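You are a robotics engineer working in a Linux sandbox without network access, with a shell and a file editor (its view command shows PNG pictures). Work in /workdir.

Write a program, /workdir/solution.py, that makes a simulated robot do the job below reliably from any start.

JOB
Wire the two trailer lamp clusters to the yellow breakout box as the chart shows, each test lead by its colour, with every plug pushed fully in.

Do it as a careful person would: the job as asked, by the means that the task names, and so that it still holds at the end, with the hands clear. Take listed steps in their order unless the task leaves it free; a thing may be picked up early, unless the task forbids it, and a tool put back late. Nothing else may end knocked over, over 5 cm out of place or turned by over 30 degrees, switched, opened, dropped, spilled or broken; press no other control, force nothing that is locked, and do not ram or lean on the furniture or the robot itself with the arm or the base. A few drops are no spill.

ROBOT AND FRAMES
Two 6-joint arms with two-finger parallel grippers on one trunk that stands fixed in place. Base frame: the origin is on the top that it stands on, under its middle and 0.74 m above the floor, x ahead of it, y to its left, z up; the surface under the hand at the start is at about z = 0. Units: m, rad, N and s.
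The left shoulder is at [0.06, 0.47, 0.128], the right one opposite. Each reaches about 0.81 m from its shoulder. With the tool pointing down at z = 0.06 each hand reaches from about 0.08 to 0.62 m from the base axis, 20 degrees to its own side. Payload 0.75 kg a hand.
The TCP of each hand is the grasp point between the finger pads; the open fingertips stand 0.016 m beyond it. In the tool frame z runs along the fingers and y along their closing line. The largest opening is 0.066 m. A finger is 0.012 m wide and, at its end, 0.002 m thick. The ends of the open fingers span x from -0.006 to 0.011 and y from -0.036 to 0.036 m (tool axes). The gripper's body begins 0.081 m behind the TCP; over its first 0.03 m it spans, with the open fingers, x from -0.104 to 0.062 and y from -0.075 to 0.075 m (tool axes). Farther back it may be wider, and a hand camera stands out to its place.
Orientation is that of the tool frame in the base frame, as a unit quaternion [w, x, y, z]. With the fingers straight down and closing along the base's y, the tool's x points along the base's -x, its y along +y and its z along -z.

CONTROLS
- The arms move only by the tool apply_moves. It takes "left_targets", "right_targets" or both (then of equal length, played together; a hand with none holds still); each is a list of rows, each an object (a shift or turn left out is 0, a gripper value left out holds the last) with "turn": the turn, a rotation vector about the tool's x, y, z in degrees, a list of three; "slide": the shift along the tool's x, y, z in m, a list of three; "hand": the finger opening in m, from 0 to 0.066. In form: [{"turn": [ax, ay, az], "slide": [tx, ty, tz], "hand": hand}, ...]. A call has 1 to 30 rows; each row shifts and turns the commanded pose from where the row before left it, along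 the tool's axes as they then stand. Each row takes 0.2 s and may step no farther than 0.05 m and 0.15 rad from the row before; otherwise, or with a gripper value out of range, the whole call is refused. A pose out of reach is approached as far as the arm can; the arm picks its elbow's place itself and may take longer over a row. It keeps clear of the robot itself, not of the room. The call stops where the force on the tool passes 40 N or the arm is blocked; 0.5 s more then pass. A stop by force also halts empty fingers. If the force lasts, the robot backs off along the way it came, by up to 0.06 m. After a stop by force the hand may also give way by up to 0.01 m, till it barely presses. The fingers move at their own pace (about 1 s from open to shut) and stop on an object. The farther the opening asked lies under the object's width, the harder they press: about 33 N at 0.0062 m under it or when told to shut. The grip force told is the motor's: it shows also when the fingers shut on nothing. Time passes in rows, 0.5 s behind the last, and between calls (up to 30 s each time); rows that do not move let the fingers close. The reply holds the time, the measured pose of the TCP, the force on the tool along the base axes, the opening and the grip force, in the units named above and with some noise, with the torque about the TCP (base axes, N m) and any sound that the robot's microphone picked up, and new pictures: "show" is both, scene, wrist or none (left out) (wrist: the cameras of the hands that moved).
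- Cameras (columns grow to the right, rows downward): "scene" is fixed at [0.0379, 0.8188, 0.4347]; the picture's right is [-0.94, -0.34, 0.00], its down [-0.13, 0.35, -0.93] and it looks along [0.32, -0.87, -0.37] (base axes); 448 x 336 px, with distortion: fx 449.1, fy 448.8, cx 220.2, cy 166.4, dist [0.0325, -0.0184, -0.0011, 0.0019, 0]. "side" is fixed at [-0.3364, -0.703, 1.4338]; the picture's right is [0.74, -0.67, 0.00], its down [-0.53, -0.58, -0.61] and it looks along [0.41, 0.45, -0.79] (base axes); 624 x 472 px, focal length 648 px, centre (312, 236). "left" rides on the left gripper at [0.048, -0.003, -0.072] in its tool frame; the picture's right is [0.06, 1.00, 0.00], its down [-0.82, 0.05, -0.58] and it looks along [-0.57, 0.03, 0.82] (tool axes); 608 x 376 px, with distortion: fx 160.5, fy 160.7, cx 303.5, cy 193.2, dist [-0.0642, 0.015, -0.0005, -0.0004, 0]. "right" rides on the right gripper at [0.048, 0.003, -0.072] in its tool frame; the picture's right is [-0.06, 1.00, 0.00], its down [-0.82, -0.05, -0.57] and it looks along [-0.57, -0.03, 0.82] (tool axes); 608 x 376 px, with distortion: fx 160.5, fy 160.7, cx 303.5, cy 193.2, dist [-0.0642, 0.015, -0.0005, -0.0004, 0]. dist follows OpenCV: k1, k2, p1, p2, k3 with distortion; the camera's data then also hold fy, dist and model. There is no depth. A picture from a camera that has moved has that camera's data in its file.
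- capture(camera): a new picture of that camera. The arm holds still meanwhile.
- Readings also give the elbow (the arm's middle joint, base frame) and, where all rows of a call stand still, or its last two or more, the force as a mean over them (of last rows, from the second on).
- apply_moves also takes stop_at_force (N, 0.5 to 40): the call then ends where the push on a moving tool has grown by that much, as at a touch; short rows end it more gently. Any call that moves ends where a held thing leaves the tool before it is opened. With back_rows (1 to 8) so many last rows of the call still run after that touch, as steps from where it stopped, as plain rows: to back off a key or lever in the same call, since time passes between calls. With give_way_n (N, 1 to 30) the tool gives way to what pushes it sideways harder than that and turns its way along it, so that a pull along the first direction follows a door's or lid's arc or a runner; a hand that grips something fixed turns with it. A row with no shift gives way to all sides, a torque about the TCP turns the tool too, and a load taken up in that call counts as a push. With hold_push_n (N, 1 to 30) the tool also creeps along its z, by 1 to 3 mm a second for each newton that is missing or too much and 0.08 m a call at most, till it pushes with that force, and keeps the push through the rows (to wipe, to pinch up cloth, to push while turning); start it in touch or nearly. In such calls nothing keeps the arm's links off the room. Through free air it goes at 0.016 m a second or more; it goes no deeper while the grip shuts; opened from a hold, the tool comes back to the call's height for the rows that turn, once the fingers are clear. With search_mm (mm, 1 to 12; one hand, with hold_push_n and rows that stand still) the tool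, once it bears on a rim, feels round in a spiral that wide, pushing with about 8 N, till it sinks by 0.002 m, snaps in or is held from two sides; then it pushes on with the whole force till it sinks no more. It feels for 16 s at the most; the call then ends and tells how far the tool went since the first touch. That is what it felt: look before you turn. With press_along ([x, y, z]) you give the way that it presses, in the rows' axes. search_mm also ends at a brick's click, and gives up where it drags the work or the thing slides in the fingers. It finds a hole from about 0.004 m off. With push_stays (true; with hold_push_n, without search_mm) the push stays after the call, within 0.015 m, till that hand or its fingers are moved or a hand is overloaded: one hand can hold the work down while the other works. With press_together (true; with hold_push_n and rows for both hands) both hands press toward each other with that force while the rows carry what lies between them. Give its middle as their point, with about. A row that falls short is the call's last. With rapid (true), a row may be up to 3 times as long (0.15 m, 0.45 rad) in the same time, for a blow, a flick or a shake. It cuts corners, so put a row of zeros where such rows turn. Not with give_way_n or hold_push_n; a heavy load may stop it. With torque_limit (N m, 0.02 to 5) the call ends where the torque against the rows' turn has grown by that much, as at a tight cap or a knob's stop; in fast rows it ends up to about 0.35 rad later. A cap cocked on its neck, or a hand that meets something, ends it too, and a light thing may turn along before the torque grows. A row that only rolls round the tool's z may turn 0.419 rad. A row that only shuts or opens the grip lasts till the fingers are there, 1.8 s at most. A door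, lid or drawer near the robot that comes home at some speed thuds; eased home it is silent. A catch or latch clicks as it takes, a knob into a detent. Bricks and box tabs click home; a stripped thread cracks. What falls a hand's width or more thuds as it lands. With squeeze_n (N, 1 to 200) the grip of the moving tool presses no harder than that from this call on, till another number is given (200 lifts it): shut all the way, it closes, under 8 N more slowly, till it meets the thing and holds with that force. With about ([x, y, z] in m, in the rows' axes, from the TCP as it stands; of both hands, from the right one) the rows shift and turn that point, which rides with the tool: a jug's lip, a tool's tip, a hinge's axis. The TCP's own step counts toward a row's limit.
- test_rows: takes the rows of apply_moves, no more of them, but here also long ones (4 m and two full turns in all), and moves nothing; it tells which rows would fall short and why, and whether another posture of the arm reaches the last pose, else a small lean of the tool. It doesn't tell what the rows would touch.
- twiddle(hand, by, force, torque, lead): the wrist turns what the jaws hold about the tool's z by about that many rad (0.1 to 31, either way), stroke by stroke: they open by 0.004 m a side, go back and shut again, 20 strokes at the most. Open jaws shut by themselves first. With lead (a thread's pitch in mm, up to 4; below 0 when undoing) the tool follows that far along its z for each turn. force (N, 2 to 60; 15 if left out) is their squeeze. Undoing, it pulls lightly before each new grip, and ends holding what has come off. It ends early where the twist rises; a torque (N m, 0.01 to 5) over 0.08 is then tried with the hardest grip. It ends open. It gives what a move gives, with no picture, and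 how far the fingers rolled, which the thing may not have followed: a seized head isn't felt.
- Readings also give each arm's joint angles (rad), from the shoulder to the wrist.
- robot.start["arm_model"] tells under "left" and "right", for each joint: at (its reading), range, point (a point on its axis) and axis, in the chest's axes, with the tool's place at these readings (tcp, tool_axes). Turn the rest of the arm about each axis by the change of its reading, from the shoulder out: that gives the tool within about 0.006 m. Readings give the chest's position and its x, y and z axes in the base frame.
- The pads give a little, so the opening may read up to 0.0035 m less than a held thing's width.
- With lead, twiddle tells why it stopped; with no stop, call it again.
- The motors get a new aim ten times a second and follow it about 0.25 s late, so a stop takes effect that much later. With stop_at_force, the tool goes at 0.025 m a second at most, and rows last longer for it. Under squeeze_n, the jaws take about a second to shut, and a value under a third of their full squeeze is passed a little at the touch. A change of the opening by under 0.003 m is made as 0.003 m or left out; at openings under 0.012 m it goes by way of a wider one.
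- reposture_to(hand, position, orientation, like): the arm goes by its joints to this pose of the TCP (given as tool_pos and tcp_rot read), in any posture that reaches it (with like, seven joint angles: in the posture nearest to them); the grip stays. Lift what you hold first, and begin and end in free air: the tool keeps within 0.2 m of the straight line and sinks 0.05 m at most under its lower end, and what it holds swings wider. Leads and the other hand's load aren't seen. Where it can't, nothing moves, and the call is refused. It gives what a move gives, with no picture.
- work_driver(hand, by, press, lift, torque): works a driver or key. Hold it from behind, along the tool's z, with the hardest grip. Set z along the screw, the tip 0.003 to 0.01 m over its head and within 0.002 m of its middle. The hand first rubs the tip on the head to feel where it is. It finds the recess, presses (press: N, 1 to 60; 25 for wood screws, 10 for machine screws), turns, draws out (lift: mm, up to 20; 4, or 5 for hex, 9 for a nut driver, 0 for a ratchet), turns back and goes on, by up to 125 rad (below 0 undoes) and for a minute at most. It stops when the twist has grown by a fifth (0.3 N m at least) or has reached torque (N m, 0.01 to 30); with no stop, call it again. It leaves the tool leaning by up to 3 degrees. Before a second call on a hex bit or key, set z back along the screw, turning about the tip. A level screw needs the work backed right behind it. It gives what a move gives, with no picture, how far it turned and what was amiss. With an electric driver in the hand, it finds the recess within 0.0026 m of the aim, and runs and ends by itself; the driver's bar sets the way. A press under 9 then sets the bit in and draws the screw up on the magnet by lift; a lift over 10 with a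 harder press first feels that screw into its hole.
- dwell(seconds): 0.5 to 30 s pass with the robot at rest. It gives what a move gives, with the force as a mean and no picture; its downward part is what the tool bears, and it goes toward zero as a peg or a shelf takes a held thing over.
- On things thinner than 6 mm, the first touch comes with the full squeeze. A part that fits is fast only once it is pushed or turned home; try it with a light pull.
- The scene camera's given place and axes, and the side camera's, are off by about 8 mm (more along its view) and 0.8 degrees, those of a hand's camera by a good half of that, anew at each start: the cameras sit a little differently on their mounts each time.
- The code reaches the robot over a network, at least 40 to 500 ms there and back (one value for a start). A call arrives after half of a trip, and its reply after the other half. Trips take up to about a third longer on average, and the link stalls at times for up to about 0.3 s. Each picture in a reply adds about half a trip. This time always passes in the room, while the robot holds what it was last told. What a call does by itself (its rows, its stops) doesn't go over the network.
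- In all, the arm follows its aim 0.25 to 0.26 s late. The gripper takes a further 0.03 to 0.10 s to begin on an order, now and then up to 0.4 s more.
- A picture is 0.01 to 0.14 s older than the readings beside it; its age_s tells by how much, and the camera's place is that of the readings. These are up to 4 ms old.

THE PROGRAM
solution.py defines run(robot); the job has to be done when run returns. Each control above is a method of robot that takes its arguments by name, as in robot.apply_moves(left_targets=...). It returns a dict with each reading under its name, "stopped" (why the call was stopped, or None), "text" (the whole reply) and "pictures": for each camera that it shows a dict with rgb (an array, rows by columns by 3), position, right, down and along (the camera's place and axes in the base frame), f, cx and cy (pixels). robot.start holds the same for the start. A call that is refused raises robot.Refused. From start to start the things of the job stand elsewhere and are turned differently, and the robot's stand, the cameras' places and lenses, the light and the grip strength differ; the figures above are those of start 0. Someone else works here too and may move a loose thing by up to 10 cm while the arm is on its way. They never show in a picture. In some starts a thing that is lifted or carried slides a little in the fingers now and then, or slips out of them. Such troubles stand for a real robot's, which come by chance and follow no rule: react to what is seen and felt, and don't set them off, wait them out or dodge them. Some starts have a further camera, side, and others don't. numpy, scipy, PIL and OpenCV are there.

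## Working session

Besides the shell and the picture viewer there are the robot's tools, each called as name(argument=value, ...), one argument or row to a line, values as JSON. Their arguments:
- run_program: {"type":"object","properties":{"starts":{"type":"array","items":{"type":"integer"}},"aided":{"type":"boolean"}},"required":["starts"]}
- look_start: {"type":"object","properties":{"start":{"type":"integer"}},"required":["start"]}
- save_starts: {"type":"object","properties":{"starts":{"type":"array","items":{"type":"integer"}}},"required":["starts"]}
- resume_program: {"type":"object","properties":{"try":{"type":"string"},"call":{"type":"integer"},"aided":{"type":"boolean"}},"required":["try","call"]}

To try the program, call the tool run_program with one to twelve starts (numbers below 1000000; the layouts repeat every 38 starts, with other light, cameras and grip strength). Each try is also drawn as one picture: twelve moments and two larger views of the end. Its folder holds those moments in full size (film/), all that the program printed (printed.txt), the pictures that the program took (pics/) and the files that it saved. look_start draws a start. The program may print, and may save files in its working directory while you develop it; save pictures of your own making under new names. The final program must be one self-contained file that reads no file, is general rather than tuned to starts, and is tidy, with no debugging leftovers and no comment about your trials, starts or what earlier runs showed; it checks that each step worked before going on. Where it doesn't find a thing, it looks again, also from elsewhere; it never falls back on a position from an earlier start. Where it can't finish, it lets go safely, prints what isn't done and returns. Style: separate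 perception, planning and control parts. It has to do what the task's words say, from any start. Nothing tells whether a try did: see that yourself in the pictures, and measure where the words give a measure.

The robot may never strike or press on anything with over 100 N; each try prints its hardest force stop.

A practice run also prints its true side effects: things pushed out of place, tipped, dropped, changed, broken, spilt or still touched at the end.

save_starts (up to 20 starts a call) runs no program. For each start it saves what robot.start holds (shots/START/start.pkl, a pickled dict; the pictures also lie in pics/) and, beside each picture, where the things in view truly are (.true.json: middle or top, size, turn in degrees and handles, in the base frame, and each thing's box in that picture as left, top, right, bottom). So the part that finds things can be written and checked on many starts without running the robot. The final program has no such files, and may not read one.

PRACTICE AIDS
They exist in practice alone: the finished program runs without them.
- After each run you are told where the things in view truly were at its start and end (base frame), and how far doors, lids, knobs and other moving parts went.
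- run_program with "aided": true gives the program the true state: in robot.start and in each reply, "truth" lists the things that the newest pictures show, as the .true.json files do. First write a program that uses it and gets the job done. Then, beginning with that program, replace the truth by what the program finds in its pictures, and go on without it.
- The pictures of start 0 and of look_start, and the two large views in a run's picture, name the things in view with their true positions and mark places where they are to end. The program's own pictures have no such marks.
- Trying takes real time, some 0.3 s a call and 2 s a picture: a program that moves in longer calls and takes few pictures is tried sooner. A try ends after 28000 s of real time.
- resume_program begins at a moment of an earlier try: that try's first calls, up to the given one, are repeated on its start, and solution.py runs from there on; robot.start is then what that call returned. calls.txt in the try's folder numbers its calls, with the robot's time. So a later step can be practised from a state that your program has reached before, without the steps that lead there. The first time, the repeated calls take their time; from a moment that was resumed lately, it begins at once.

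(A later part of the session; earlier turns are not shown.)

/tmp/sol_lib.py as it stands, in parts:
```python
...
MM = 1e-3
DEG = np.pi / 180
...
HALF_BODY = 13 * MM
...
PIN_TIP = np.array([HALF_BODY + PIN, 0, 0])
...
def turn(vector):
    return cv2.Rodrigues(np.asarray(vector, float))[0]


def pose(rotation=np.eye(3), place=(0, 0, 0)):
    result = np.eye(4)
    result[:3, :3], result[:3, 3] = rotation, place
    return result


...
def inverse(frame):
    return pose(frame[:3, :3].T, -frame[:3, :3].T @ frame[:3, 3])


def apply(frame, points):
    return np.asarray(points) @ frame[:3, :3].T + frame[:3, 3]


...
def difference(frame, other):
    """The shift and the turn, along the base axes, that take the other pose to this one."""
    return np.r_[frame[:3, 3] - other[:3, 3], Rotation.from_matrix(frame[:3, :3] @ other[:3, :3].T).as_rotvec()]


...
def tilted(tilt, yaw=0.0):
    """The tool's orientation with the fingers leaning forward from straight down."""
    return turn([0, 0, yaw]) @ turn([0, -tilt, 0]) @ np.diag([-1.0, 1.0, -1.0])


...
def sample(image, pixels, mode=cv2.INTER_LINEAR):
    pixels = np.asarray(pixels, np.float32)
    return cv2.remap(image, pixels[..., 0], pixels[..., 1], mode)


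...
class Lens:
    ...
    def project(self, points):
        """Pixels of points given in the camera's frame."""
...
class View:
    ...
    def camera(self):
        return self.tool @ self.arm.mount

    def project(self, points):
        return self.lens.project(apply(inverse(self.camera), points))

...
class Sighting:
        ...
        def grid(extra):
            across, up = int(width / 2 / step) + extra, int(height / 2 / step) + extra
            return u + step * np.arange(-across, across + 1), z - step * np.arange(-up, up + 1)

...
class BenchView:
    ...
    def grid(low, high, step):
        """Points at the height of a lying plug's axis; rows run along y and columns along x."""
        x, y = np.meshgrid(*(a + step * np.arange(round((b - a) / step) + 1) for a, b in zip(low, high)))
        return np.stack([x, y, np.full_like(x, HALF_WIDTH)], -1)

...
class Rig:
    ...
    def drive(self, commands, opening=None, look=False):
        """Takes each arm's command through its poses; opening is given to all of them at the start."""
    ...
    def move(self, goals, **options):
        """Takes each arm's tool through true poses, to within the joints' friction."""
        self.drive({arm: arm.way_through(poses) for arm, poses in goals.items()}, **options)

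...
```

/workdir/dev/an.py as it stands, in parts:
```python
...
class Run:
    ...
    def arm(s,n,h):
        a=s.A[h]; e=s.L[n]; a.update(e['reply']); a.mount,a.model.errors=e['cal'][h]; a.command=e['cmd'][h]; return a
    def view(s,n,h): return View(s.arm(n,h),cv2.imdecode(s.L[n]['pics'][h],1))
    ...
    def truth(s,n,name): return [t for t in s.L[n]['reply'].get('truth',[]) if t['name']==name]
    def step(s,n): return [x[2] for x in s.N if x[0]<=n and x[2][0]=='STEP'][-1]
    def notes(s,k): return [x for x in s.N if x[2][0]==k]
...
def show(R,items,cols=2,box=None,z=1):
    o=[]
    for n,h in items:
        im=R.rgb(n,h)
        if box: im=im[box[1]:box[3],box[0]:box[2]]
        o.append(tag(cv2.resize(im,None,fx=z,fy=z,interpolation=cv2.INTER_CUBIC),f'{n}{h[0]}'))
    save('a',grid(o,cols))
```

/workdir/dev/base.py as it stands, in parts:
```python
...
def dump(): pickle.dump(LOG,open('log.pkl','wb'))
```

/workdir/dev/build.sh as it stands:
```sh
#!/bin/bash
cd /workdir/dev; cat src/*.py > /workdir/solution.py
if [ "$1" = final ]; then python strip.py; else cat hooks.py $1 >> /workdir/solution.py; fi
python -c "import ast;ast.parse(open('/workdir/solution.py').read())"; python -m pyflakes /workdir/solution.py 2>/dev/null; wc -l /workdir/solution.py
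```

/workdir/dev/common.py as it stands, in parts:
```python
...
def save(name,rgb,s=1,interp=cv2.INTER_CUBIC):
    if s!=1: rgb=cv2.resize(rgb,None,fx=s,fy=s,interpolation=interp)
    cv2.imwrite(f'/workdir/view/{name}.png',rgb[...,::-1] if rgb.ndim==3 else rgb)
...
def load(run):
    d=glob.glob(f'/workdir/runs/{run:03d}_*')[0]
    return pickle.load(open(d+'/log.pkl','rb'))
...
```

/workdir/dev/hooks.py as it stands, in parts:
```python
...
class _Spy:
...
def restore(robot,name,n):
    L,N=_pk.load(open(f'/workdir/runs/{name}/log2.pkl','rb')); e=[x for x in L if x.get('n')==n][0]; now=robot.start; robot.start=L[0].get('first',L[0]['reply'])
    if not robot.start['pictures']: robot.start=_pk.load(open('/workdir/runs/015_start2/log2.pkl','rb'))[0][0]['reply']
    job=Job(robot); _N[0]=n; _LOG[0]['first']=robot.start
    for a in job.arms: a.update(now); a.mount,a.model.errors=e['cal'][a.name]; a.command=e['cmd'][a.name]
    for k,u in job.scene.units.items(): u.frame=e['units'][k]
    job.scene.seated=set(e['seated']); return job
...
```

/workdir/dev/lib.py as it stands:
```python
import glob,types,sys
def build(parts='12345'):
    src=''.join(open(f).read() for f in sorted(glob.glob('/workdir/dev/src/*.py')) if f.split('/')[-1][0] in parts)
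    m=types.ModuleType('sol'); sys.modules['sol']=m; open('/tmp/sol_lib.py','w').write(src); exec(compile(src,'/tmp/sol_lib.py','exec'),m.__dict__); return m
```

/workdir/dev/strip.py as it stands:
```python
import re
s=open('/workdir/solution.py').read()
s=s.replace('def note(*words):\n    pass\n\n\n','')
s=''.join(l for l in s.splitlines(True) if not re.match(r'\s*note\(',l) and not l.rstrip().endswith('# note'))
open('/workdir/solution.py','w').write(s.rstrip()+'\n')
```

View /workdir/runs/029_start9/film.png

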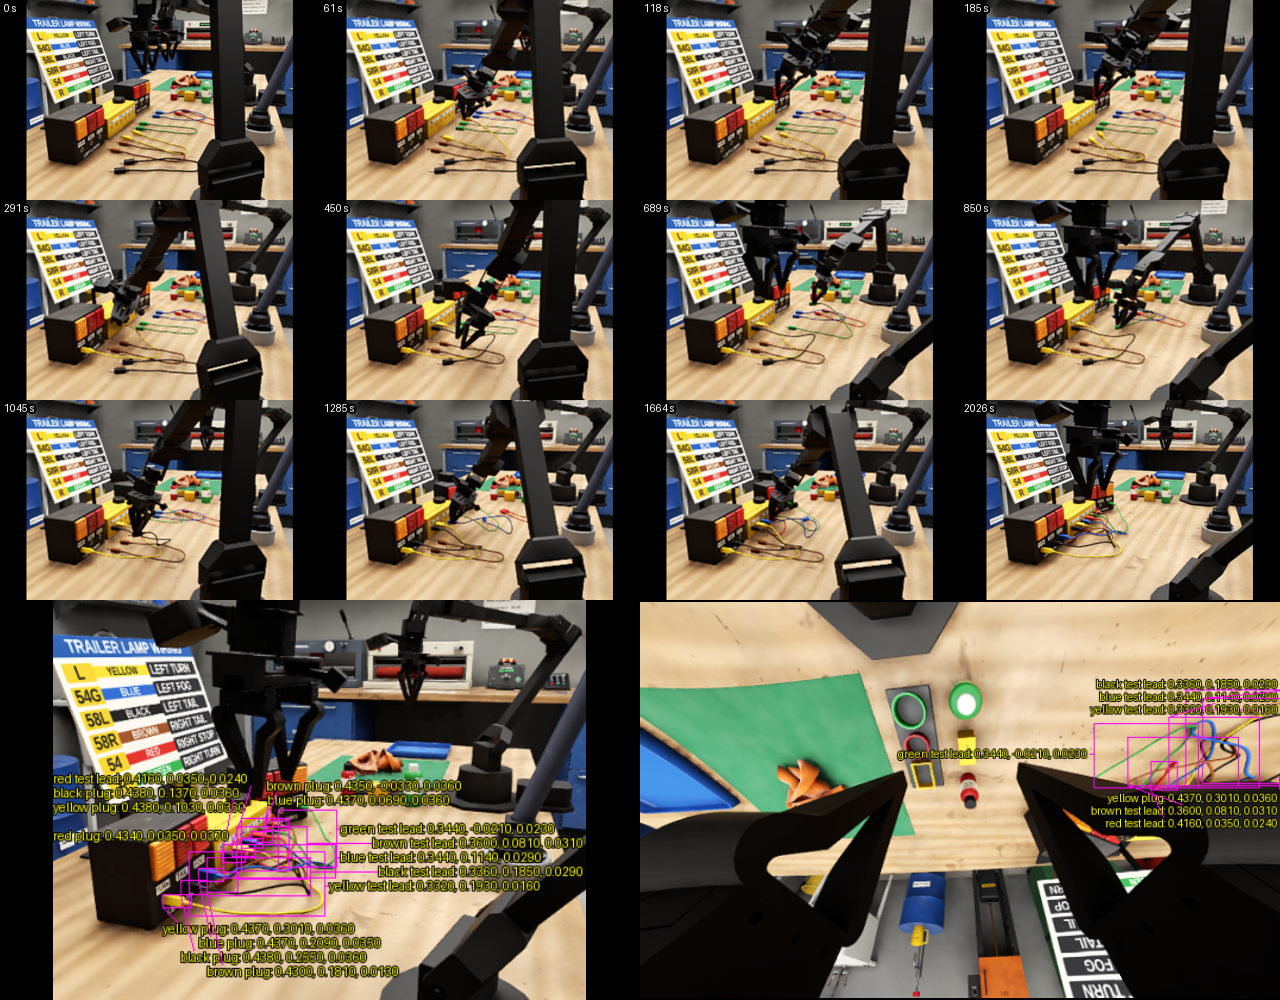

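```bash
cd /workdir/dev; cat > b1.py <<'E'
from an import *
R=Run('029_start9')
for n in list(range(21,40)):
    e=R.L[n]; print(n,list(e['pics']),[(np.round(np.array(t['centre'])*1e3,1).tolist(),t['yaw'],t['tilt']) for t in R.truth(n,'yellow plug')])
print(R.truth(25,'yellow plug'))
print([k for k in R.L[25]['reply']])
print(sorted(set(t['name'] for t in R.L[0]['reply']['truth'])))
E
python b1.py
```

```text
21 [] [([399.0, 134.0, 7.0], -102.0, 90), ([385.0, 84.0, 7.0], -108.0, 90)]
22 [] [([399.0, 134.0, 7.0], -102.0, 90), ([368.0, 89.0, 33.0], -108.0, 90)]
23 [] [([399.0, 134.0, 7.0], -102.0, 90), ([349.0, 97.0, 65.0], -108.0, 89)]
24 [] [([399.0, 134.0, 7.0], -102.0, 90), ([311.0, 104.0, 76.0], -93.0, 70)]
25 ['left'] [([399.0, 134.0, 7.0], -102.0, 90), ([304.0, 104.0, 77.0], -90.0, 66)]
26 [] [([399.0, 134.0, 7.0], -102.0, 90), ([339.0, 103.0, 76.0], -90.0, 85)]
27 ['left'] [([399.0, 134.0, 7.0], -102.0, 90), ([372.0, 102.0, 91.0], -90.0, 105)]
28 [] [([399.0, 134.0, 7.0], -102.0, 90), ([372.0, 106.0, 53.0], -90.0, 96)]
29 ['left'] [([399.0, 134.0, 7.0], -102.0, 90), ([402.0, 107.0, 29.0], -90.0, 90)]
30 [] [([399.0, 135.0, 7.0], -105.0, 90), ([409.0, 99.0, 35.0], -90.0, 91)]
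31 [] [([400.0, 135.0, 7.0], -109.0, 90), ([418.0, 104.0, 35.0], -90.0, 91)]
32 [] [([400.0, 135.0, 7.0], -110.0, 90), ([420.0, 101.0, 34.0], -90.0, 91)]
33 [] [([400.0, 136.0, 7.0], -111.0, 90), ([423.0, 102.0, 34.0], -90.0, 91)]
34 [] [([400.0, 136.0, 7.0], -111.0, 90), ([424.0, 98.0, 32.0], -90.0, 91)]
35 [] [([400.0, 136.0, 7.0], -111.0, 90), ([424.0, 98.0, 32.0], -90.0, 91)]
36 [] [([400.0, 136.0, 7.0], -111.0, 90), ([424.0, 98.0, 32.0], -90.0, 91)]
37 [] [([400.0, 136.0, 7.0], -112.0, 90), ([424.0, 94.0, 26.0], -91.0, 91)]
38 [] [([400.0, 136.0, 7.0], -112.0, 90), ([424.0, 98.0, 30.0], -90.0, 91)]
39 [] [([400.0, 136.0, 7.0], -112.0, 90), ([418.0, 106.0, 22.0], -89.0, 91)]
[{'name': 'yellow plug', 'centre': [0.399, 0.134, 0.007], 'size': [0.013, 0.013, 0.052], 'yaw': -102.0, 'tilt': 90, 'foot_top_z': [0.0, 0.013]}, {'name': 'yellow plug', 'centre': [0.304, 0.104, 0.077], 'size': [0.013, 0.013, 0.052], 'yaw': -90.0, 'tilt': 66, 'foot_top_z': [0.06, 0.093]}]
['stopped', 'text', 'time_s', 'left_tool_pos', 'left_tcp_rot', 'left_force', 'left_torque', 'left_gripper_width', 'left_finger_force', 'left_joint angles', 'left_elbow', 'right_tool_pos', 'right_tcp_rot', 'right_force', 'right_torque', 'right_gripper_width', 'right_finger_force', 'right_joint angles', 'right_elbow', "left joints allow a turn about the tool's z of", 'chest position', 'chest axes', 'truth']
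['black plug', 'black test lead', 'blue plug', 'blue test lead', 'brown plug', 'brown test lead', 'green test lead', 'red plug', 'red test lead', 'yellow plug', 'yellow test lead']
```

```bash
cd /workdir/dev; cat > b2.py <<'E'
from an import *
def tframe(t):
    # body frame from truth
    yaw=(t['yaw']+90)*DEG; p=(t['tilt']-90)*DEG
    Rm=turn([0,0,yaw])@turn([0,-p,0]); c=np.array(t['centre'])
    return pose(Rm,c-Rm[:,0]*MM)
def heldtruth(R,n,col,h):
    ts=R.truth(n,col+' plug')
    if not ts: return None
    tool=R.arm(n,h).tool
    t=min(ts,key=lambda t:np.linalg.norm(np.array(t['centre'])-tool[:3,3]))
    return tframe(t) if np.linalg.norm(np.array(t['centre'])-tool[:3,3])<0.04 else None
if __name__=='__main__':
  for name in sys.argv[1:]:
    R=Run(name); seats={}
    for n,t,w in R.notes('push'):
        st=R.step(n)
        if w[-1]=='SNAP':
            f=heldtruth(R,n+2,st[1],st[2])
            if f is not None: seats[st[3]]=f
    aims=R.notes('aim'); pushes=R.notes('push')
    for (n,t,w) in aims:
        st=R.step(n); p=[x for x in pushes if x[0]>n]
        if st[3] not in seats or not p: continue
        seat=seats[st[3]]; mouth=seat@pose(place=[HALF_BODY,0,0]); s=''
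        f0=heldtruth(R,n,st[1],st[2])
        if f0 is None: continue
        held=inverse(R.arm(n,st[2]).tool)@f0
        for k in range(n-1,n+5):
            f=heldtruth(R,k,st[1],st[2])
            if f is None: continue
            e=apply(inverse(mouth)@f,PIN_TIP)/MM; r=apply(inverse(mouth)@R.arm(k,st[2]).tool@held,PIN_TIP)/MM
            s+=' %s%2.0f,%2.0f,%2.0f'%('*' if k==n else '',*e)+('' if k<=n else '[%.0f,%.0f,%.0f]'%tuple(r))
        print(n,st[1][:3],st[2][0],st[3][1].ljust(4),'pitch %3.0f'%(np.arcsin(f0[2,0])/DEG),s,p[0][2][-1],len(p[0][2][1].split()))
E
python b2.py 029_start9 029_start20 029_start2
```

```text
33 yel l L    pitch   1  -4, 0,-2 *-1, 1,-2 -0,-3,-4[1,-3,-4] -0,-3,-4[1,-3,-4] -0,-3,-4[1,-3,-4] -0,-7,-10[1,-8,-10] MISS 5
52 yel l L    pitch   1  -4, 1,-1 *-2, 0,-1  1,-1,-2[0,-1,-2]  1,-1,-2[0,-1,-2]  1,-1,-2[0,-1,-2]  1,-3,-1[1,-3,-5] MISS 5
100 yel l TURN pitch   1  -0,-0,-1 *-0,-0,-1  1,-1,-2[1,-1,-2]  1,-1,-2[1,-1,-2]  1,-1,-2[1,-1,-2]  1,-0,-1[1,-1,-3] MISS 5
145 yel l TURN pitch  -1  -2,-1,-2 *-1, 0,-1  1, 0,-1[1,-1,-1]  1, 0,-1[1,-1,-1]  2,-1,-0[2,-0,-1]  7, 0, 0[7,-0,-0] SNAP 6
181 yel l L    pitch   0  -1,-1,-1 *-0, 0,-1  1, 1,-2[1,1,-1]  1, 1,-2[1,1,-1]  1, 1,-1[1,1,-1]  5, 0, 0[5,0,-1] SNAP 8
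241 bla l 58L  pitch   0  -7,-1, 3 *-6, 0, 3 -5, 0, 1[-5,0,1] -0, 3, 2[0,3,2]  1, 1, 0[1,0,1]  6, 0, 0[6,-0,-0] SNAP 7
571 bla l TAIL pitch   0  -1,-12, 1 *-10,-14,-0 13,-6,-1[-11,-14,-2] 13,-6,-1[-11,-14,-2] 11,-8,-2[-11,-14,-2] 11,32,-1[-11,-13,1] MISS 5
590 bla l TAIL pitch  13  21, 5, 6 *20, 3, 5 17,-2, 5[17,-2,5] 16,-3, 5[16,-2,5] 15,-3, 5[16,-2,4] 19,21, 4[14,-0,13] MISS 5
612 bla l TAIL pitch  14  17,-0, 8 *19, 1, 6 20,-1, 5[20,-1,5] 20,-4, 7[20,-5,6] 20,-5, 4[19,-5,4] 22,18, 2[17,-3,11] MISS 27
659 bla l TAIL pitch   6  21, 3,-0 *19, 3, 1 19,-2, 1[18,-2,0] 18,-3, 1[17,-3,1] 17,-3, 1[17,-3,1] 13,26, 0[14,-3,10] SNAP 19
827 blu l 54G  pitch   1  -6,-1, 0 *-3, 1,-1  1,-0, 0[2,1,-1]  3,-0, 0[3,0,-0]  4,-0, 0[4,0,-1]  8,-1,-0[8,-0,-1] SNAP 9
923 red l 54   pitch   1   1,-2,-5 * 1,-3,-5  1,-4,-7[1,-5,-6]  1,-5,-7[2,-6,-6]  1,-5,-7[2,-6,-6]  2,-9,-8[3,-10,-14] MISS 5
966 red l 54   pitch   1  -1,-0,-1 *-1,-1,-1  2,-2,-1[2,-2,-2]  2,-2,-1[2,-2,-2]  2,-2,-1[2,-2,-2]  2,-4,-1[3,-5,-7] MISS 5
1018 red r STOP pitch  -1  -0,-1,-1 *-0,-1,-2 -1, 0,-2[-0,0,-3] -0,-0,-1[-0,0,-3]  6,-1, 0[7,-1,-2]  8,-0,-0[8,-0,-3] SNAP 8
1057 red l 54   pitch   1  -4,-0,-1 * 0,-0,-1  2,-1,-2[2,-0,-3]  2,-1,-2[2,-1,-3]  2,-1,-2[2,-1,-3]  2,-3,-2[3,-3,-6] MISS 5
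1104 red l 54   pitch  -2  -0, 1,-0 *-1, 1,-3 -1, 1,-3[-1,1,-3]  1, 3,-2[1,2,-2]  1, 3,-2[1,2,-2]  1, 1,-8[1,1,-8] MISS 5
1122 red l 54   pitch  -2  -5,-1,-1 *-2,-0,-1  2, 0,-3[1,-1,-2]  2, 0,-3[2,-1,-2]  2,-1,-3[2,-1,-2]  2,-2,-2[2,-2,-3] SNAP 14
1170 bro l 58R  pitch   0  -7,-0, 2 *-3,-0, 2  1,-2,-1[1,-1,-0]  1,-1,-1[1,-1,-0]  1,-1,-1[1,-1,-0] -0,-2,-10[1,-2,-9] SNAP 10
1281 blu l FOG  pitch   3  31,-1,-0 *28,-1,-1 26,-0,-1[26,-0,-1] 26,-0,-1[26,-0,-1] 26,-0,-1[26,-0,-1] 26,-0,-2[26,1,-2] MISS 5
1302 blu l FOG  pitch  11  35,-0, 6 *34,-0, 6 31, 1, 4[31,0,5] 26,-2, 6[26,-2,6] 26,-1, 6[26,-1,6] 26,-1, 2[25,1,1] SNAP 23
161 bro l 58R  pitch   1   1, 1,-1 * 1, 2,-3  1, 1,-2[1,1,-2]  1, 1,-0[1,1,-1]  3,-0, 1[3,-1,0]  5,-1,-0[7,-1,1] SNAP 15
214 bro r TAIL pitch   2  28, 2, 2 *26, 2, 1 25, 2,-0[24,2,0] 23, 2,-0[22,2,-0] 21, 2,-0[20,2,0] 20, 1, 1[19,1,-3] SNAP 17
290 bla l 58L  pitch   1  -1,-1,-1 *-0, 0,-1  3, 0, 0[4,0,-0]  4, 0,-0[4,0,-0]  5, 0, 0[5,0,-0]  8, 0, 0[7,1,-1] SNAP 13
332 bla l TAIL pitch   0  -5, 1, 1 *-4,-0, 2  0, 1, 2[-0,0,2]  1, 1, 1[1,0,2]  2,-1, 1[1,0,1]  6, 0, 0[4,-0,0] SNAP 8
396 yel l L    pitch   0  -6, 0,-1 *-3,-1, 0  1, 0, 0[0,-0,-0]  3, 0, 0[3,-0,-0]  4, 0, 0[4,-0,-0]  8, 0, 0[9,-1,-0] SNAP 8
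439 yel l TURN pitch   0  -0,-1,-3 *-1,-2,-3  0,-3,-4[-1,-3,-5]  0,-3,-5[-1,-4,-6]  0,-3,-5[-1,-4,-6]  0,-3,-6[-2,-4,-6] MISS 5
459 yel l TURN pitch   0  -1, 0,-0 *-0, 0,-1 -0, 1,-2[-0,-0,-3] -0, 1,-2[-0,-0,-4] -0, 1,-2[-0,-0,-4]  1,-0,-2[-1,-1,-4] MISS 5
479 yel l TURN pitch   5   2,-0, 0 * 2,-0, 0  5, 0,-0[5,0,-0]  6, 0,-0[6,0,-0]  7, 0,-1[7,0,0]  8, 1, 0[7,-0,0] SNAP 7
594 blu r 54G  pitch   3  -5, 0, 1 *-0,-1, 0  1, 1,-1[1,1,-1]  1, 1,-1[1,1,-1]  1, 1,-1[1,1,-1]  1, 2,-1[1,2,-3] SNAP 17
643 blu l FOG  pitch   2  -2,-1, 1 *-0, 1,-1  1,-1,-3[1,-1,-3]  1,-1,-3[1,-1,-3]  1,-1,-3[1,-2,-3]  0,-2,-5[-0,-2,-4] MISS 5
665 blu l FOG  pitch   1   2,-0,-0 * 1, 0,-1  2, 1,-1[1,0,-1]  2, 1,-1[1,0,-1]  2, 1,-1[1,0,-1]  6, 1, 0[5,0,-0] SNAP 12
706 red r STOP pitch   1  -4, 1,-1 *-2,-0,-1  3, 0, 0[3,-1,-0]  3, 0, 0[4,-1,-0]  4,-1, 0[5,-0,-0]  8,-0, 0[8,0,0] SNAP 7
38 bla l 58L  pitch   0  -4,-0,-0 *-1,-0,-0  1,-2,-2[0,-3,-3]  1,-3,-2[0,-4,-3]  1,-3,-3[0,-3,-3]  1,-3,-3[0,-3,-6] MISS 5
58 bla l 58L  pitch   0  -3,-0,-0 *-1, 1,-0  1,-1,-1[1,-1,-1]  1,-1,-1[1,-0,-1]  1,-1,-0[1,-0,-1]  7,-0, 0[7,1,-2] SNAP 8
97 bla l TAIL pitch   0  -1, 1,-0 *-0,-0,-0  2,-1,-1[1,-1,-1]  2,-1,-2[1,-1,-1]  2,-1,-2[1,-1,-1]  7, 0,-0[6,1,-4] SNAP 11
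208 yel l L    pitch  -3  -11, 1,-0 *-10, 1,-0 -6, 0, 1[-7,-0,0] -2, 4, 1[-2,4,0] -1, 1, 0[-1,1,-1]  6, 1,-0[6,0,2] MISS 14
293 yel l L    pitch   0  -6, 2,-3 *-2, 1,-2 -1,-1,-3[-1,-1,-3] -1,-1,-3[-1,-1,-4] -1,-1,-3[-1,-1,-4] -1,-6,-10[-0,-6,-7] MISS 5
313 yel l L    pitch   0  -5, 1,-2 *-2, 1,-2 -1, 0,-3[-1,0,-4] -1, 0,-3[-1,0,-4] -1, 0,-3[-1,0,-4] -1,-6,-10[-1,-6,-7] MISS 5
333 yel l L    pitch   1  -5, 2, 0 *-3, 2,-1  2, 1, 0[1,1,-1]  2, 1, 0[2,1,-0]  5, 0, 0[5,1,-1]  8, 0, 0[9,1,1] SNAP 13
541 bro l 58R  pitch   1  -71,10, 3 *-68,11, 3 -65,11, 2[-65,10,2] -65,11, 2[-65,10,2] -65,11, 2[-65,10,2] -64, 8, 2[-64,8,0] MISS 17
577 bro l 58R  pitch   3  -65, 6, 5 *-62, 7, 3 -57, 6, 2[-56,6,2] -56, 6, 2[-55,6,2] -54, 6, 3[-54,7,2] -52, 3, 3[-52,5,2] MISS 15
660 bro l 58R  pitch -11  -41,-26, 4 *-38,-27, 4 -33,-26, 3[-33,-26,2] -21,-20, 2[-21,-20,2] -21,-25, 1[-20,-25,0]  8,-5,-0[-16,-24,11] MISS 6
684 bro l 58R  pitch  -2  -25,-24, 3 *-22,-24, 2 -21,-25, 1[-20,-24,2] -15,-23, 2[-16,-22,2] -17,-24, 2[-15,-23,2]  9, 1,-0[-8,-21,13] MISS 14
757 bro l 58R  pitch   0  -5,-1, 2 *-4, 0, 2 -1, 2, 2[-1,2,1]  1, 3, 2[1,3,1]  2, 1, 1[2,2,1]  6, 0,-0[6,2,2] SNAP 15
1291 red r STOP pitch   1  -5, 1,-1 * 0, 0, 0  3, 0,-1[3,0,-0]  3, 0,-1[3,0,-0]  5, 0, 0[6,0,0] 11, 0,-1[11,0,-2] SNAP 8
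```

```bash
cd /workdir/dev; cat > b3.py <<'E'
from b2 import *
# follow seated plugs: print when they move
for name in sys.argv[1:]:
    R=Run(name); print(name); marks={}
    ev={}
    for n,t,w in R.N:
        if w[0] in('push','aim','MISHAP','STEP','hold','grip','STOPPED'): ev.setdefault(n,[]).append(w[0]+(' '+w[-1] if w[0]=='push' else ' %s %s %s'%tuple(w[1:4]) if w[0]=='STEP' else ' '+w[1][:25] if w[0]=='MISHAP' else ''))
    snaps={n+2:R.step(n) for n,t,w in R.notes('push') if w[-1]=='SNAP'}
    out=[];last=None
    for n in range(1,len(R.L)):
        if n in snaps:
            st=snaps[n]; f=heldtruth(R,n,st[1],st[2])
            if f is not None: marks[st[3]]=[st[1],f[:3,3].copy()]
        mv=[]
        for s,m in marks.items():
            ts=R.truth(n,m[0]+' plug')
            c=[tframe(t)[:3,3] for t in ts]; c=[x for x in c if np.linalg.norm(x-m[1])<0.05 and abs(x[2]-0.036)<0.004]
            if c:
                c=min(c,key=lambda x:np.linalg.norm(x-m[1]))
                if np.linalg.norm(c-m[1])>1.9*MM: mv.append('%s(%d,%d)'%(s[1],*np.round((c-m[1])[:2]/MM))); m[1]=c
        if mv:
            pe=max(k for k in ev if k<n)
            if pe!=last: print('\n',R.step(n)[1:4],'after',pe,ev[pe],end=': '); last=pe
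            print(n,' '.join(mv),end='; ')
    print()
E
python b3.py 029_start9 029_start20 029_start2 | cut -c1-330
```

```text
029_start9

 ['blue', 'left', ('box', '54G')] after 750 ['grip']: 758 L(-1,2) 58L(0,2); 
029_start20

 ['blue', 'right', ('box', '54G')] after 501 ['grip']: 503 TAIL(0,0); 504 TAIL(-5,-5); 505 TAIL(-10,-11); 
029_start2

 ['yellow', 'left', ('left', 'TURN')] after 144 ['aim']: 148 TAIL(3,3); 149 TAIL(5,3); 150 TAIL(5,5); 
 ['yellow', 'left', ('box', 'L')] after 333 ['aim']: 345 58L(3,-1); 
 ['brown', 'left', ('box', '58R')] after 541 ['aim']: 553 58L(0,-3) L(1,-2); 557 L(1,-2); 
 ['brown', 'left', ('box', '58R')] after 577 ['aim']: 583 58L(1,-2); 585 L(1,-2); 587 58L(0,-2); 589 L(1,-2); 591 58L(0,-2); 
 ['brown', 'left', ('box', '58R')] after 684 ['aim']: 698 L(1,-2); 
 ['brown', 'left', ('box', '58R')] after 698 ['push MISS']: 704 L(-2,2); 
 ['brown', 'right', ('right', 'TAIL')] after 790 ['grip']: 793 58L(-2,-1) L(0,-2); 
 ['brown', 'right', ('right', 'TAIL')] after 812 ['grip']: 818 58L(-6,-5) L(-5,-4) 58R(0,-4); 819 58L(-7,-5) TAIL(-2,-7) L(-6,-4) 58R(0,-4); 
 ['yellow', 'left', ('left', 'TURN')] after 855 ['grip']: 860 58L(0,2); 861 58L(-2,11) L(-6,11) 58R(-21,10); 862 58L(0,15) L(-5,15) 58R(-26,15); 863 58L(0,7) L(-2,7) 58R(-11,8); 864 58L(2,9) L(-1,9) 58R(-12,12); 865 58L(4,11) L(0,12) 58R(-14,16); 866 58L(5,12) L(1,14) 58R(-14,21); 867 58L(3,10) L(-1,14) 58R(-20,25); 
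 ['yellow', 'left', ('left', 'TURN')] after 867 ['hold']: 868 58L(1,4) L(-1,5) 58R(-10,13); 869 58L(-1,-2) 58R(0,-3); 
 ['blue', 'left', ('box', '54G')] after 903 ['hold']: 904 58R(1,0); 
 ['blue', 'left', ('box', '54G')] after 965 ['aim']: 979 58L(2,0); 985 L(1,-2); 
 ['red', 'left', ('box', '54')] after 1364 ['hold']: 1365 STOP(0,8); 
```

```bash
cd /workdir/dev; cat > b4.py <<'E'
from b2 import *
R=Run(sys.argv[1]); items=[]
for a in sys.argv[2:]:
    items.append((int(a[:-1]),{'l':'left','r':'right'}[a[-1]]))
show(R,items,cols=2,box=(90,20,520,300),z=1.6)
E
python b4.py 029_start20 492r 516r 540r 568r; python - <<'E'
import sys; sys.path.insert(0,'/workdir/dev')
import os; os.chdir('/workdir/dev')
from b2 import *
R=Run('029_start20')
for n in range(499,510):
    a=R.arm(n,'right'); print(n,a.tool[:3,3]/MM,difference(a.command,a.reading)[:3]/MM,R.L[n]['reply']['right_force'],[(np.round(np.array(t['centre'])*1e3).tolist()) for t in R.truth(n,'blue plug')])
E
```

```text
499 [ 377.8 -125.8   22.6] [5.1 0.3 4. ] [-6.8, -7.5, 4.9] [[358.0, -83.0, 7.0], [381.0, -131.0, 7.0]]
500 [ 378.5 -125.7   22.2] [4.4 0.2 5.4] [-5.2, -4.6, 2.0] [[358.0, -83.0, 7.0], [382.0, -132.0, 7.0]]
501 [ 379.4 -125.8   22.5] [3.5 0.3 5.1] [-1.7, -0.9, 3.2] [[358.0, -82.0, 7.0], [381.0, -128.0, 7.0]]
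502 [ 369.8 -131.6   37.8] [-0.3  0.1 12.2] [7.4, 9.0, -5.8] [[358.0, -82.0, 7.0], [371.0, -134.0, 22.0]]
503 [ 362.6 -142.    60.3] [-6.5  4.7 12. ] [10.4, 10.4, -6.9] [[358.0, -82.0, 7.0], [364.0, -145.0, 44.0]]
504 [ 359.  -158.6   75.8] [-16.1  15.4  18.8] [21.5, 13.8, -16.6] [[358.0, -82.0, 7.0], [360.0, -162.0, 59.0]]
505 [ 350.1 -147.    45.3] [-6.4  5.4 -0.6] [2.8, 0.8, 5.9] [[358.0, -82.0, 7.0], [351.0, -150.0, 29.0]]
506 [ 350.6 -145.    31.8] [-10.2  10.5   0.3] [4.1, -5.8, 6.0] [[358.0, -82.0, 7.0], [352.0, -148.0, 15.0]]
507 [ 353.  -143.9   25.2] [-13.5  15.9  -1.2] [-1.7, -12.4, 10.4] [[358.0, -82.0, 7.0], [355.0, -147.0, 8.0]]
508 [ 355.5 -146.2   25.1] [-15.9  18.2  -1.1] [-0.9, -2.1, -1.3] [[358.0, -82.0, 7.0], [359.0, -150.0, 7.0]]
509 [ 327.1 -133.1   39.1] [ 15.7 -17.8   9.2] [6.0, 8.9, -4.9] [[358.0, -82.0, 7.0], [357.0, -143.0, 7.0]]
```

View /workdir/view/a.png

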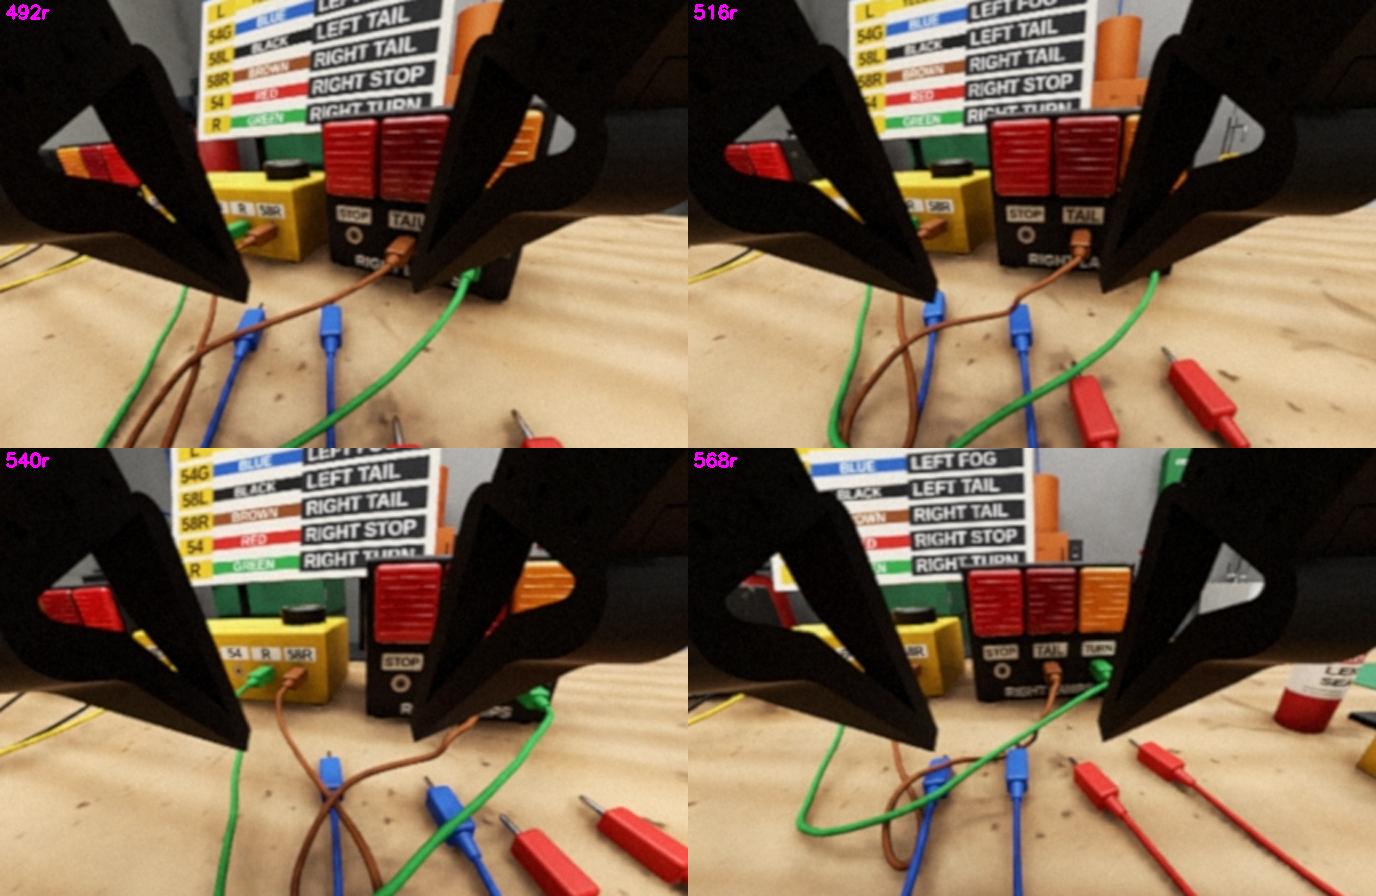

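```bash
cd /workdir/dev; grep -n "^50[0-5]\| 50[0-5] " /workdir/runs/029_start20/calls.txt | cut -c1-160 | head; cat > x4.py <<'E'
def run(robot):
    robot=_Spy(robot); job=restore(robot,'029_start20',503); rig=job.rig; l,r=rig.arms
    try:
        rig.drive({r:[]},look=True)
        rig.move({l:[pose(turn([0,0,-75*DEG])@tilted(50*DEG),[0.33,0.0,0.11])]},look=True)
        rig.move({l:[pose(turn([0,0,-95*DEG])@tilted(60*DEG),[0.37,-0.03,0.11])]},look=True)
    except Mishap as m: print(m)
    _pk.dump((_LOG,_NOTES),open('log2.pkl','wb'))
E
./build.sh x4.py
```

```text
500:500 656.3 s apply_moves
501:501 657.5 s apply_moves
502:502 658.3 s apply_moves
503:503 659.0 s apply_moves
504:504 659.8 s apply_moves
505:505 661.4 s apply_moves
1683 /workdir/solution.py
```

resume_program(
  try="029_start20",
  call=503,
  aided=true,
)

```text
start 20: the program ran to its end; ended at 665 s after 3 calls; force stops 0; side effects: blue test lead b is still touched; brown test lead is still touched; picture: runs/030_start20/film.png
truly, at the start (base frame, m): yellow test lead middle [0.255, 0.09, 0.003]; yellow plug middle [0.368, 0.134, 0.007], turned -81.0 degrees; yellow plug middle [0.376, 0.085, 0.007], turned -81.0 degrees; blue test lead middle [0.26, -0.155, 0.003]; blue plug middle [0.357, -0.083, 0.007], turned -65.0 degrees; blue plug middle [0.379, -0.128, 0.007], turned -65.0 degrees; black test lead middle [0.185, 0.271, 0.003]; black plug middle [0.304, 0.296, 0.007], turned -90.0 degrees; black plug middle [0.303, 0.246, 0.007], turned -90.0 degrees; brown test lead middle [0.272, 0.21, 0.002]; brown plug middle [0.392, 0.238, 0.007], turned -95.0 degrees; brown plug middle [0.388, 0.188, 0.007], turned -95.0 degrees; red test lead middle [0.212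, -0.26, 0.003]; red plug middle [0.311, -0.189, 0.007], turned -66.0 degrees; red plug middle [0.331, -0.235, 0.007], turned -66.0 degrees; green test lead middle [0.228, -0.015, 0.003]
truly, at the end (base frame, m): yellow test lead middle [0.334, 0.199, 0.017]; yellow plug middle [0.443, 0.306, 0.036], turned -81.0 degrees; yellow plug middle [0.438, 0.101, 0.036], turned -90.0 degrees; blue test lead middle [0.254, -0.161, 0.011]; blue plug middle [0.358, -0.082, 0.007], turned -60.0 degrees; blue plug middle [0.363, -0.147, 0.045], turned -67.0 degrees; black test lead middle [0.33, 0.202, 0.014]; black plug middle [0.449, 0.261, 0.036], turned -82.0 degrees; black plug middle [0.437, 0.135, 0.036], turned -90.0 degrees; brown test lead middle [0.338, -0.108, 0.028]; brown plug middle [0.437, -0.035, 0.036], turned -90.0 degrees; brown plug middle [0.439, -0.157, 0.037], turned 83.0 degrees; red test lead middle [0.212, -0.26, 0.003]; red plug middle [0.311, -0.189, 0.007], turned -66.0 degrees; red plug middle [0.331, -0.235, 0.007], turned -66.0 degrees; green test lead middle [0.329, -0.107, 0.028]
```

```bash
cd /workdir/dev; ls /workdir/runs/030_start20 /workdir/runs/030_start20/pics; cat > b5.py <<'E'
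from b2 import *
import glob
L,N=pickle.load(open('/workdir/runs/030_start20/log2.pkl','rb'))
o=[]
for e in L[1:]:
    for h,p in e['pics'].items():
        im=cv2.imdecode(p,1)[::-1,::-1].copy()
        o.append(cv2.resize(im[60:290,170:440],None,fx=2.5,fy=2.5,interpolation=cv2.INTER_CUBIC))
save('a',grid(o,2))
E
python b5.py
```

```text
/workdir/runs/030_start20:
calls.txt
film
film.png
log2.pkl
pics
printed.txt
solution.py

/workdir/runs/030_start20/pics:
553_right.json
553_right.png
554_left.json
554_left.png
555_left.json
555_left.png
```

View /workdir/view/a.png

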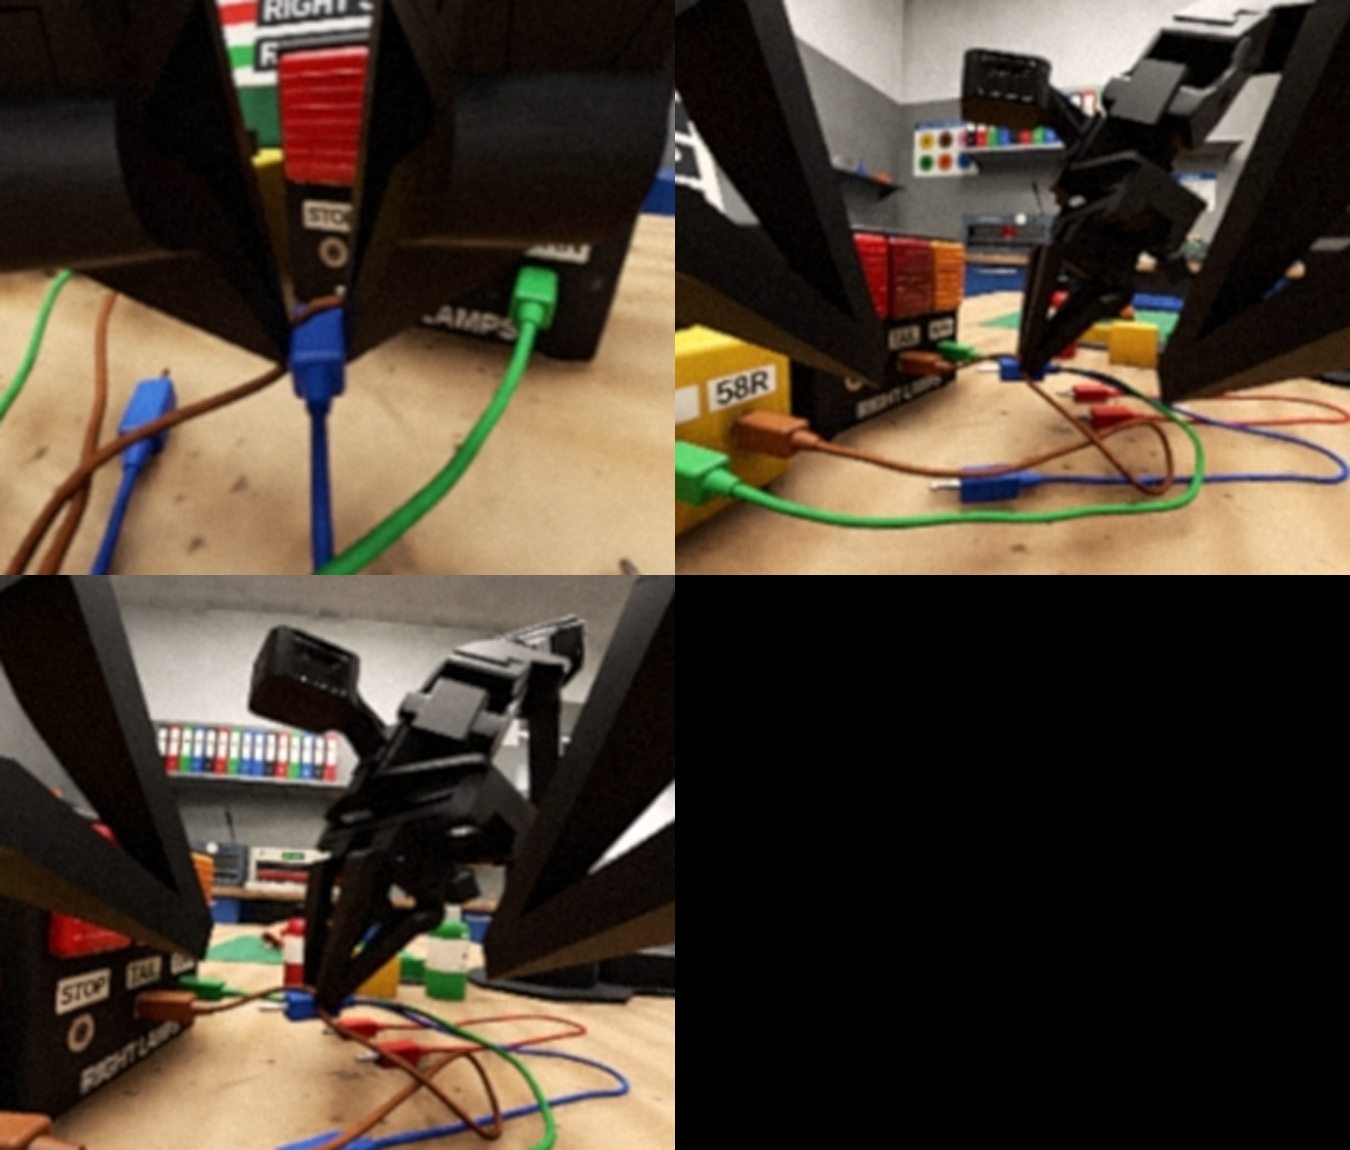

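```bash
cd /workdir/dev; cat > b6.py <<'E'
from b2 import *
# top-down mosaics before each step
def top(R,n,res=1.5*MM,z=0.012):
    ns=[k for k in range(n,max(n-8,0),-1) if len(R.L[k]['pics'])==2]
    k=min(x for x in ns if all(len(R.L[j]['pics'])==2 for j in range(x,n+1)))
    yc=R.L[n]['units']['box'][1,3]
    ys=np.arange(yc+0.37,yc-0.37,-res); xs=np.arange(0.5,0.08,-res)
    P=np.stack([*np.meshgrid(xs,ys,indexing='ij'),np.full((len(xs),len(ys)),z)],-1)
    acc=np.zeros(P.shape,np.float32); best=np.zeros(P.shape[:2])
    for j in (k,k+1):
        if j>n: continue
        for h in('left','right'):
            v=R.view(j,h); px=v.project(P); ok=sample(v.clear,px,cv2.INTER_NEAREST)>0
            d=np.linalg.norm(P-v.camera[:3,3],axis=-1); w=ok/d**3
            m=w>best; acc[m]=sample(v.image,px)[m]; best[m]=w[m]
    return np.clip(acc,0,255).astype(np.uint8)
if __name__=='__main__':
    R=Run(sys.argv[1]); st=R.notes('STEP'); sel=eval(sys.argv[2]) if len(sys.argv)>2 else range(min(len(st),15)); o=[]
    for i in sel:
        if i>=len(st): break
        n,t,w=st[i]; im=top(R,n); yc=R.L[n]['units']['box'][1,3]
        cv2.circle(im,(int((yc+0.37-w[4][1])/1.5e-3),int((0.5-w[4][0])/1.5e-3)),20,(255,0,255),1)
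        o.append(tag(im,f'{i}:{n} {w[1]} {w[2][0]} {w[3][1] if w[3] else None}'))
    save('a',grid(o,3))
E
python b6.py 029_start9 "[0,2,3,5,7,8,12,13,14,15,16,17,18,19,20]"
```

```text
(no output)
```

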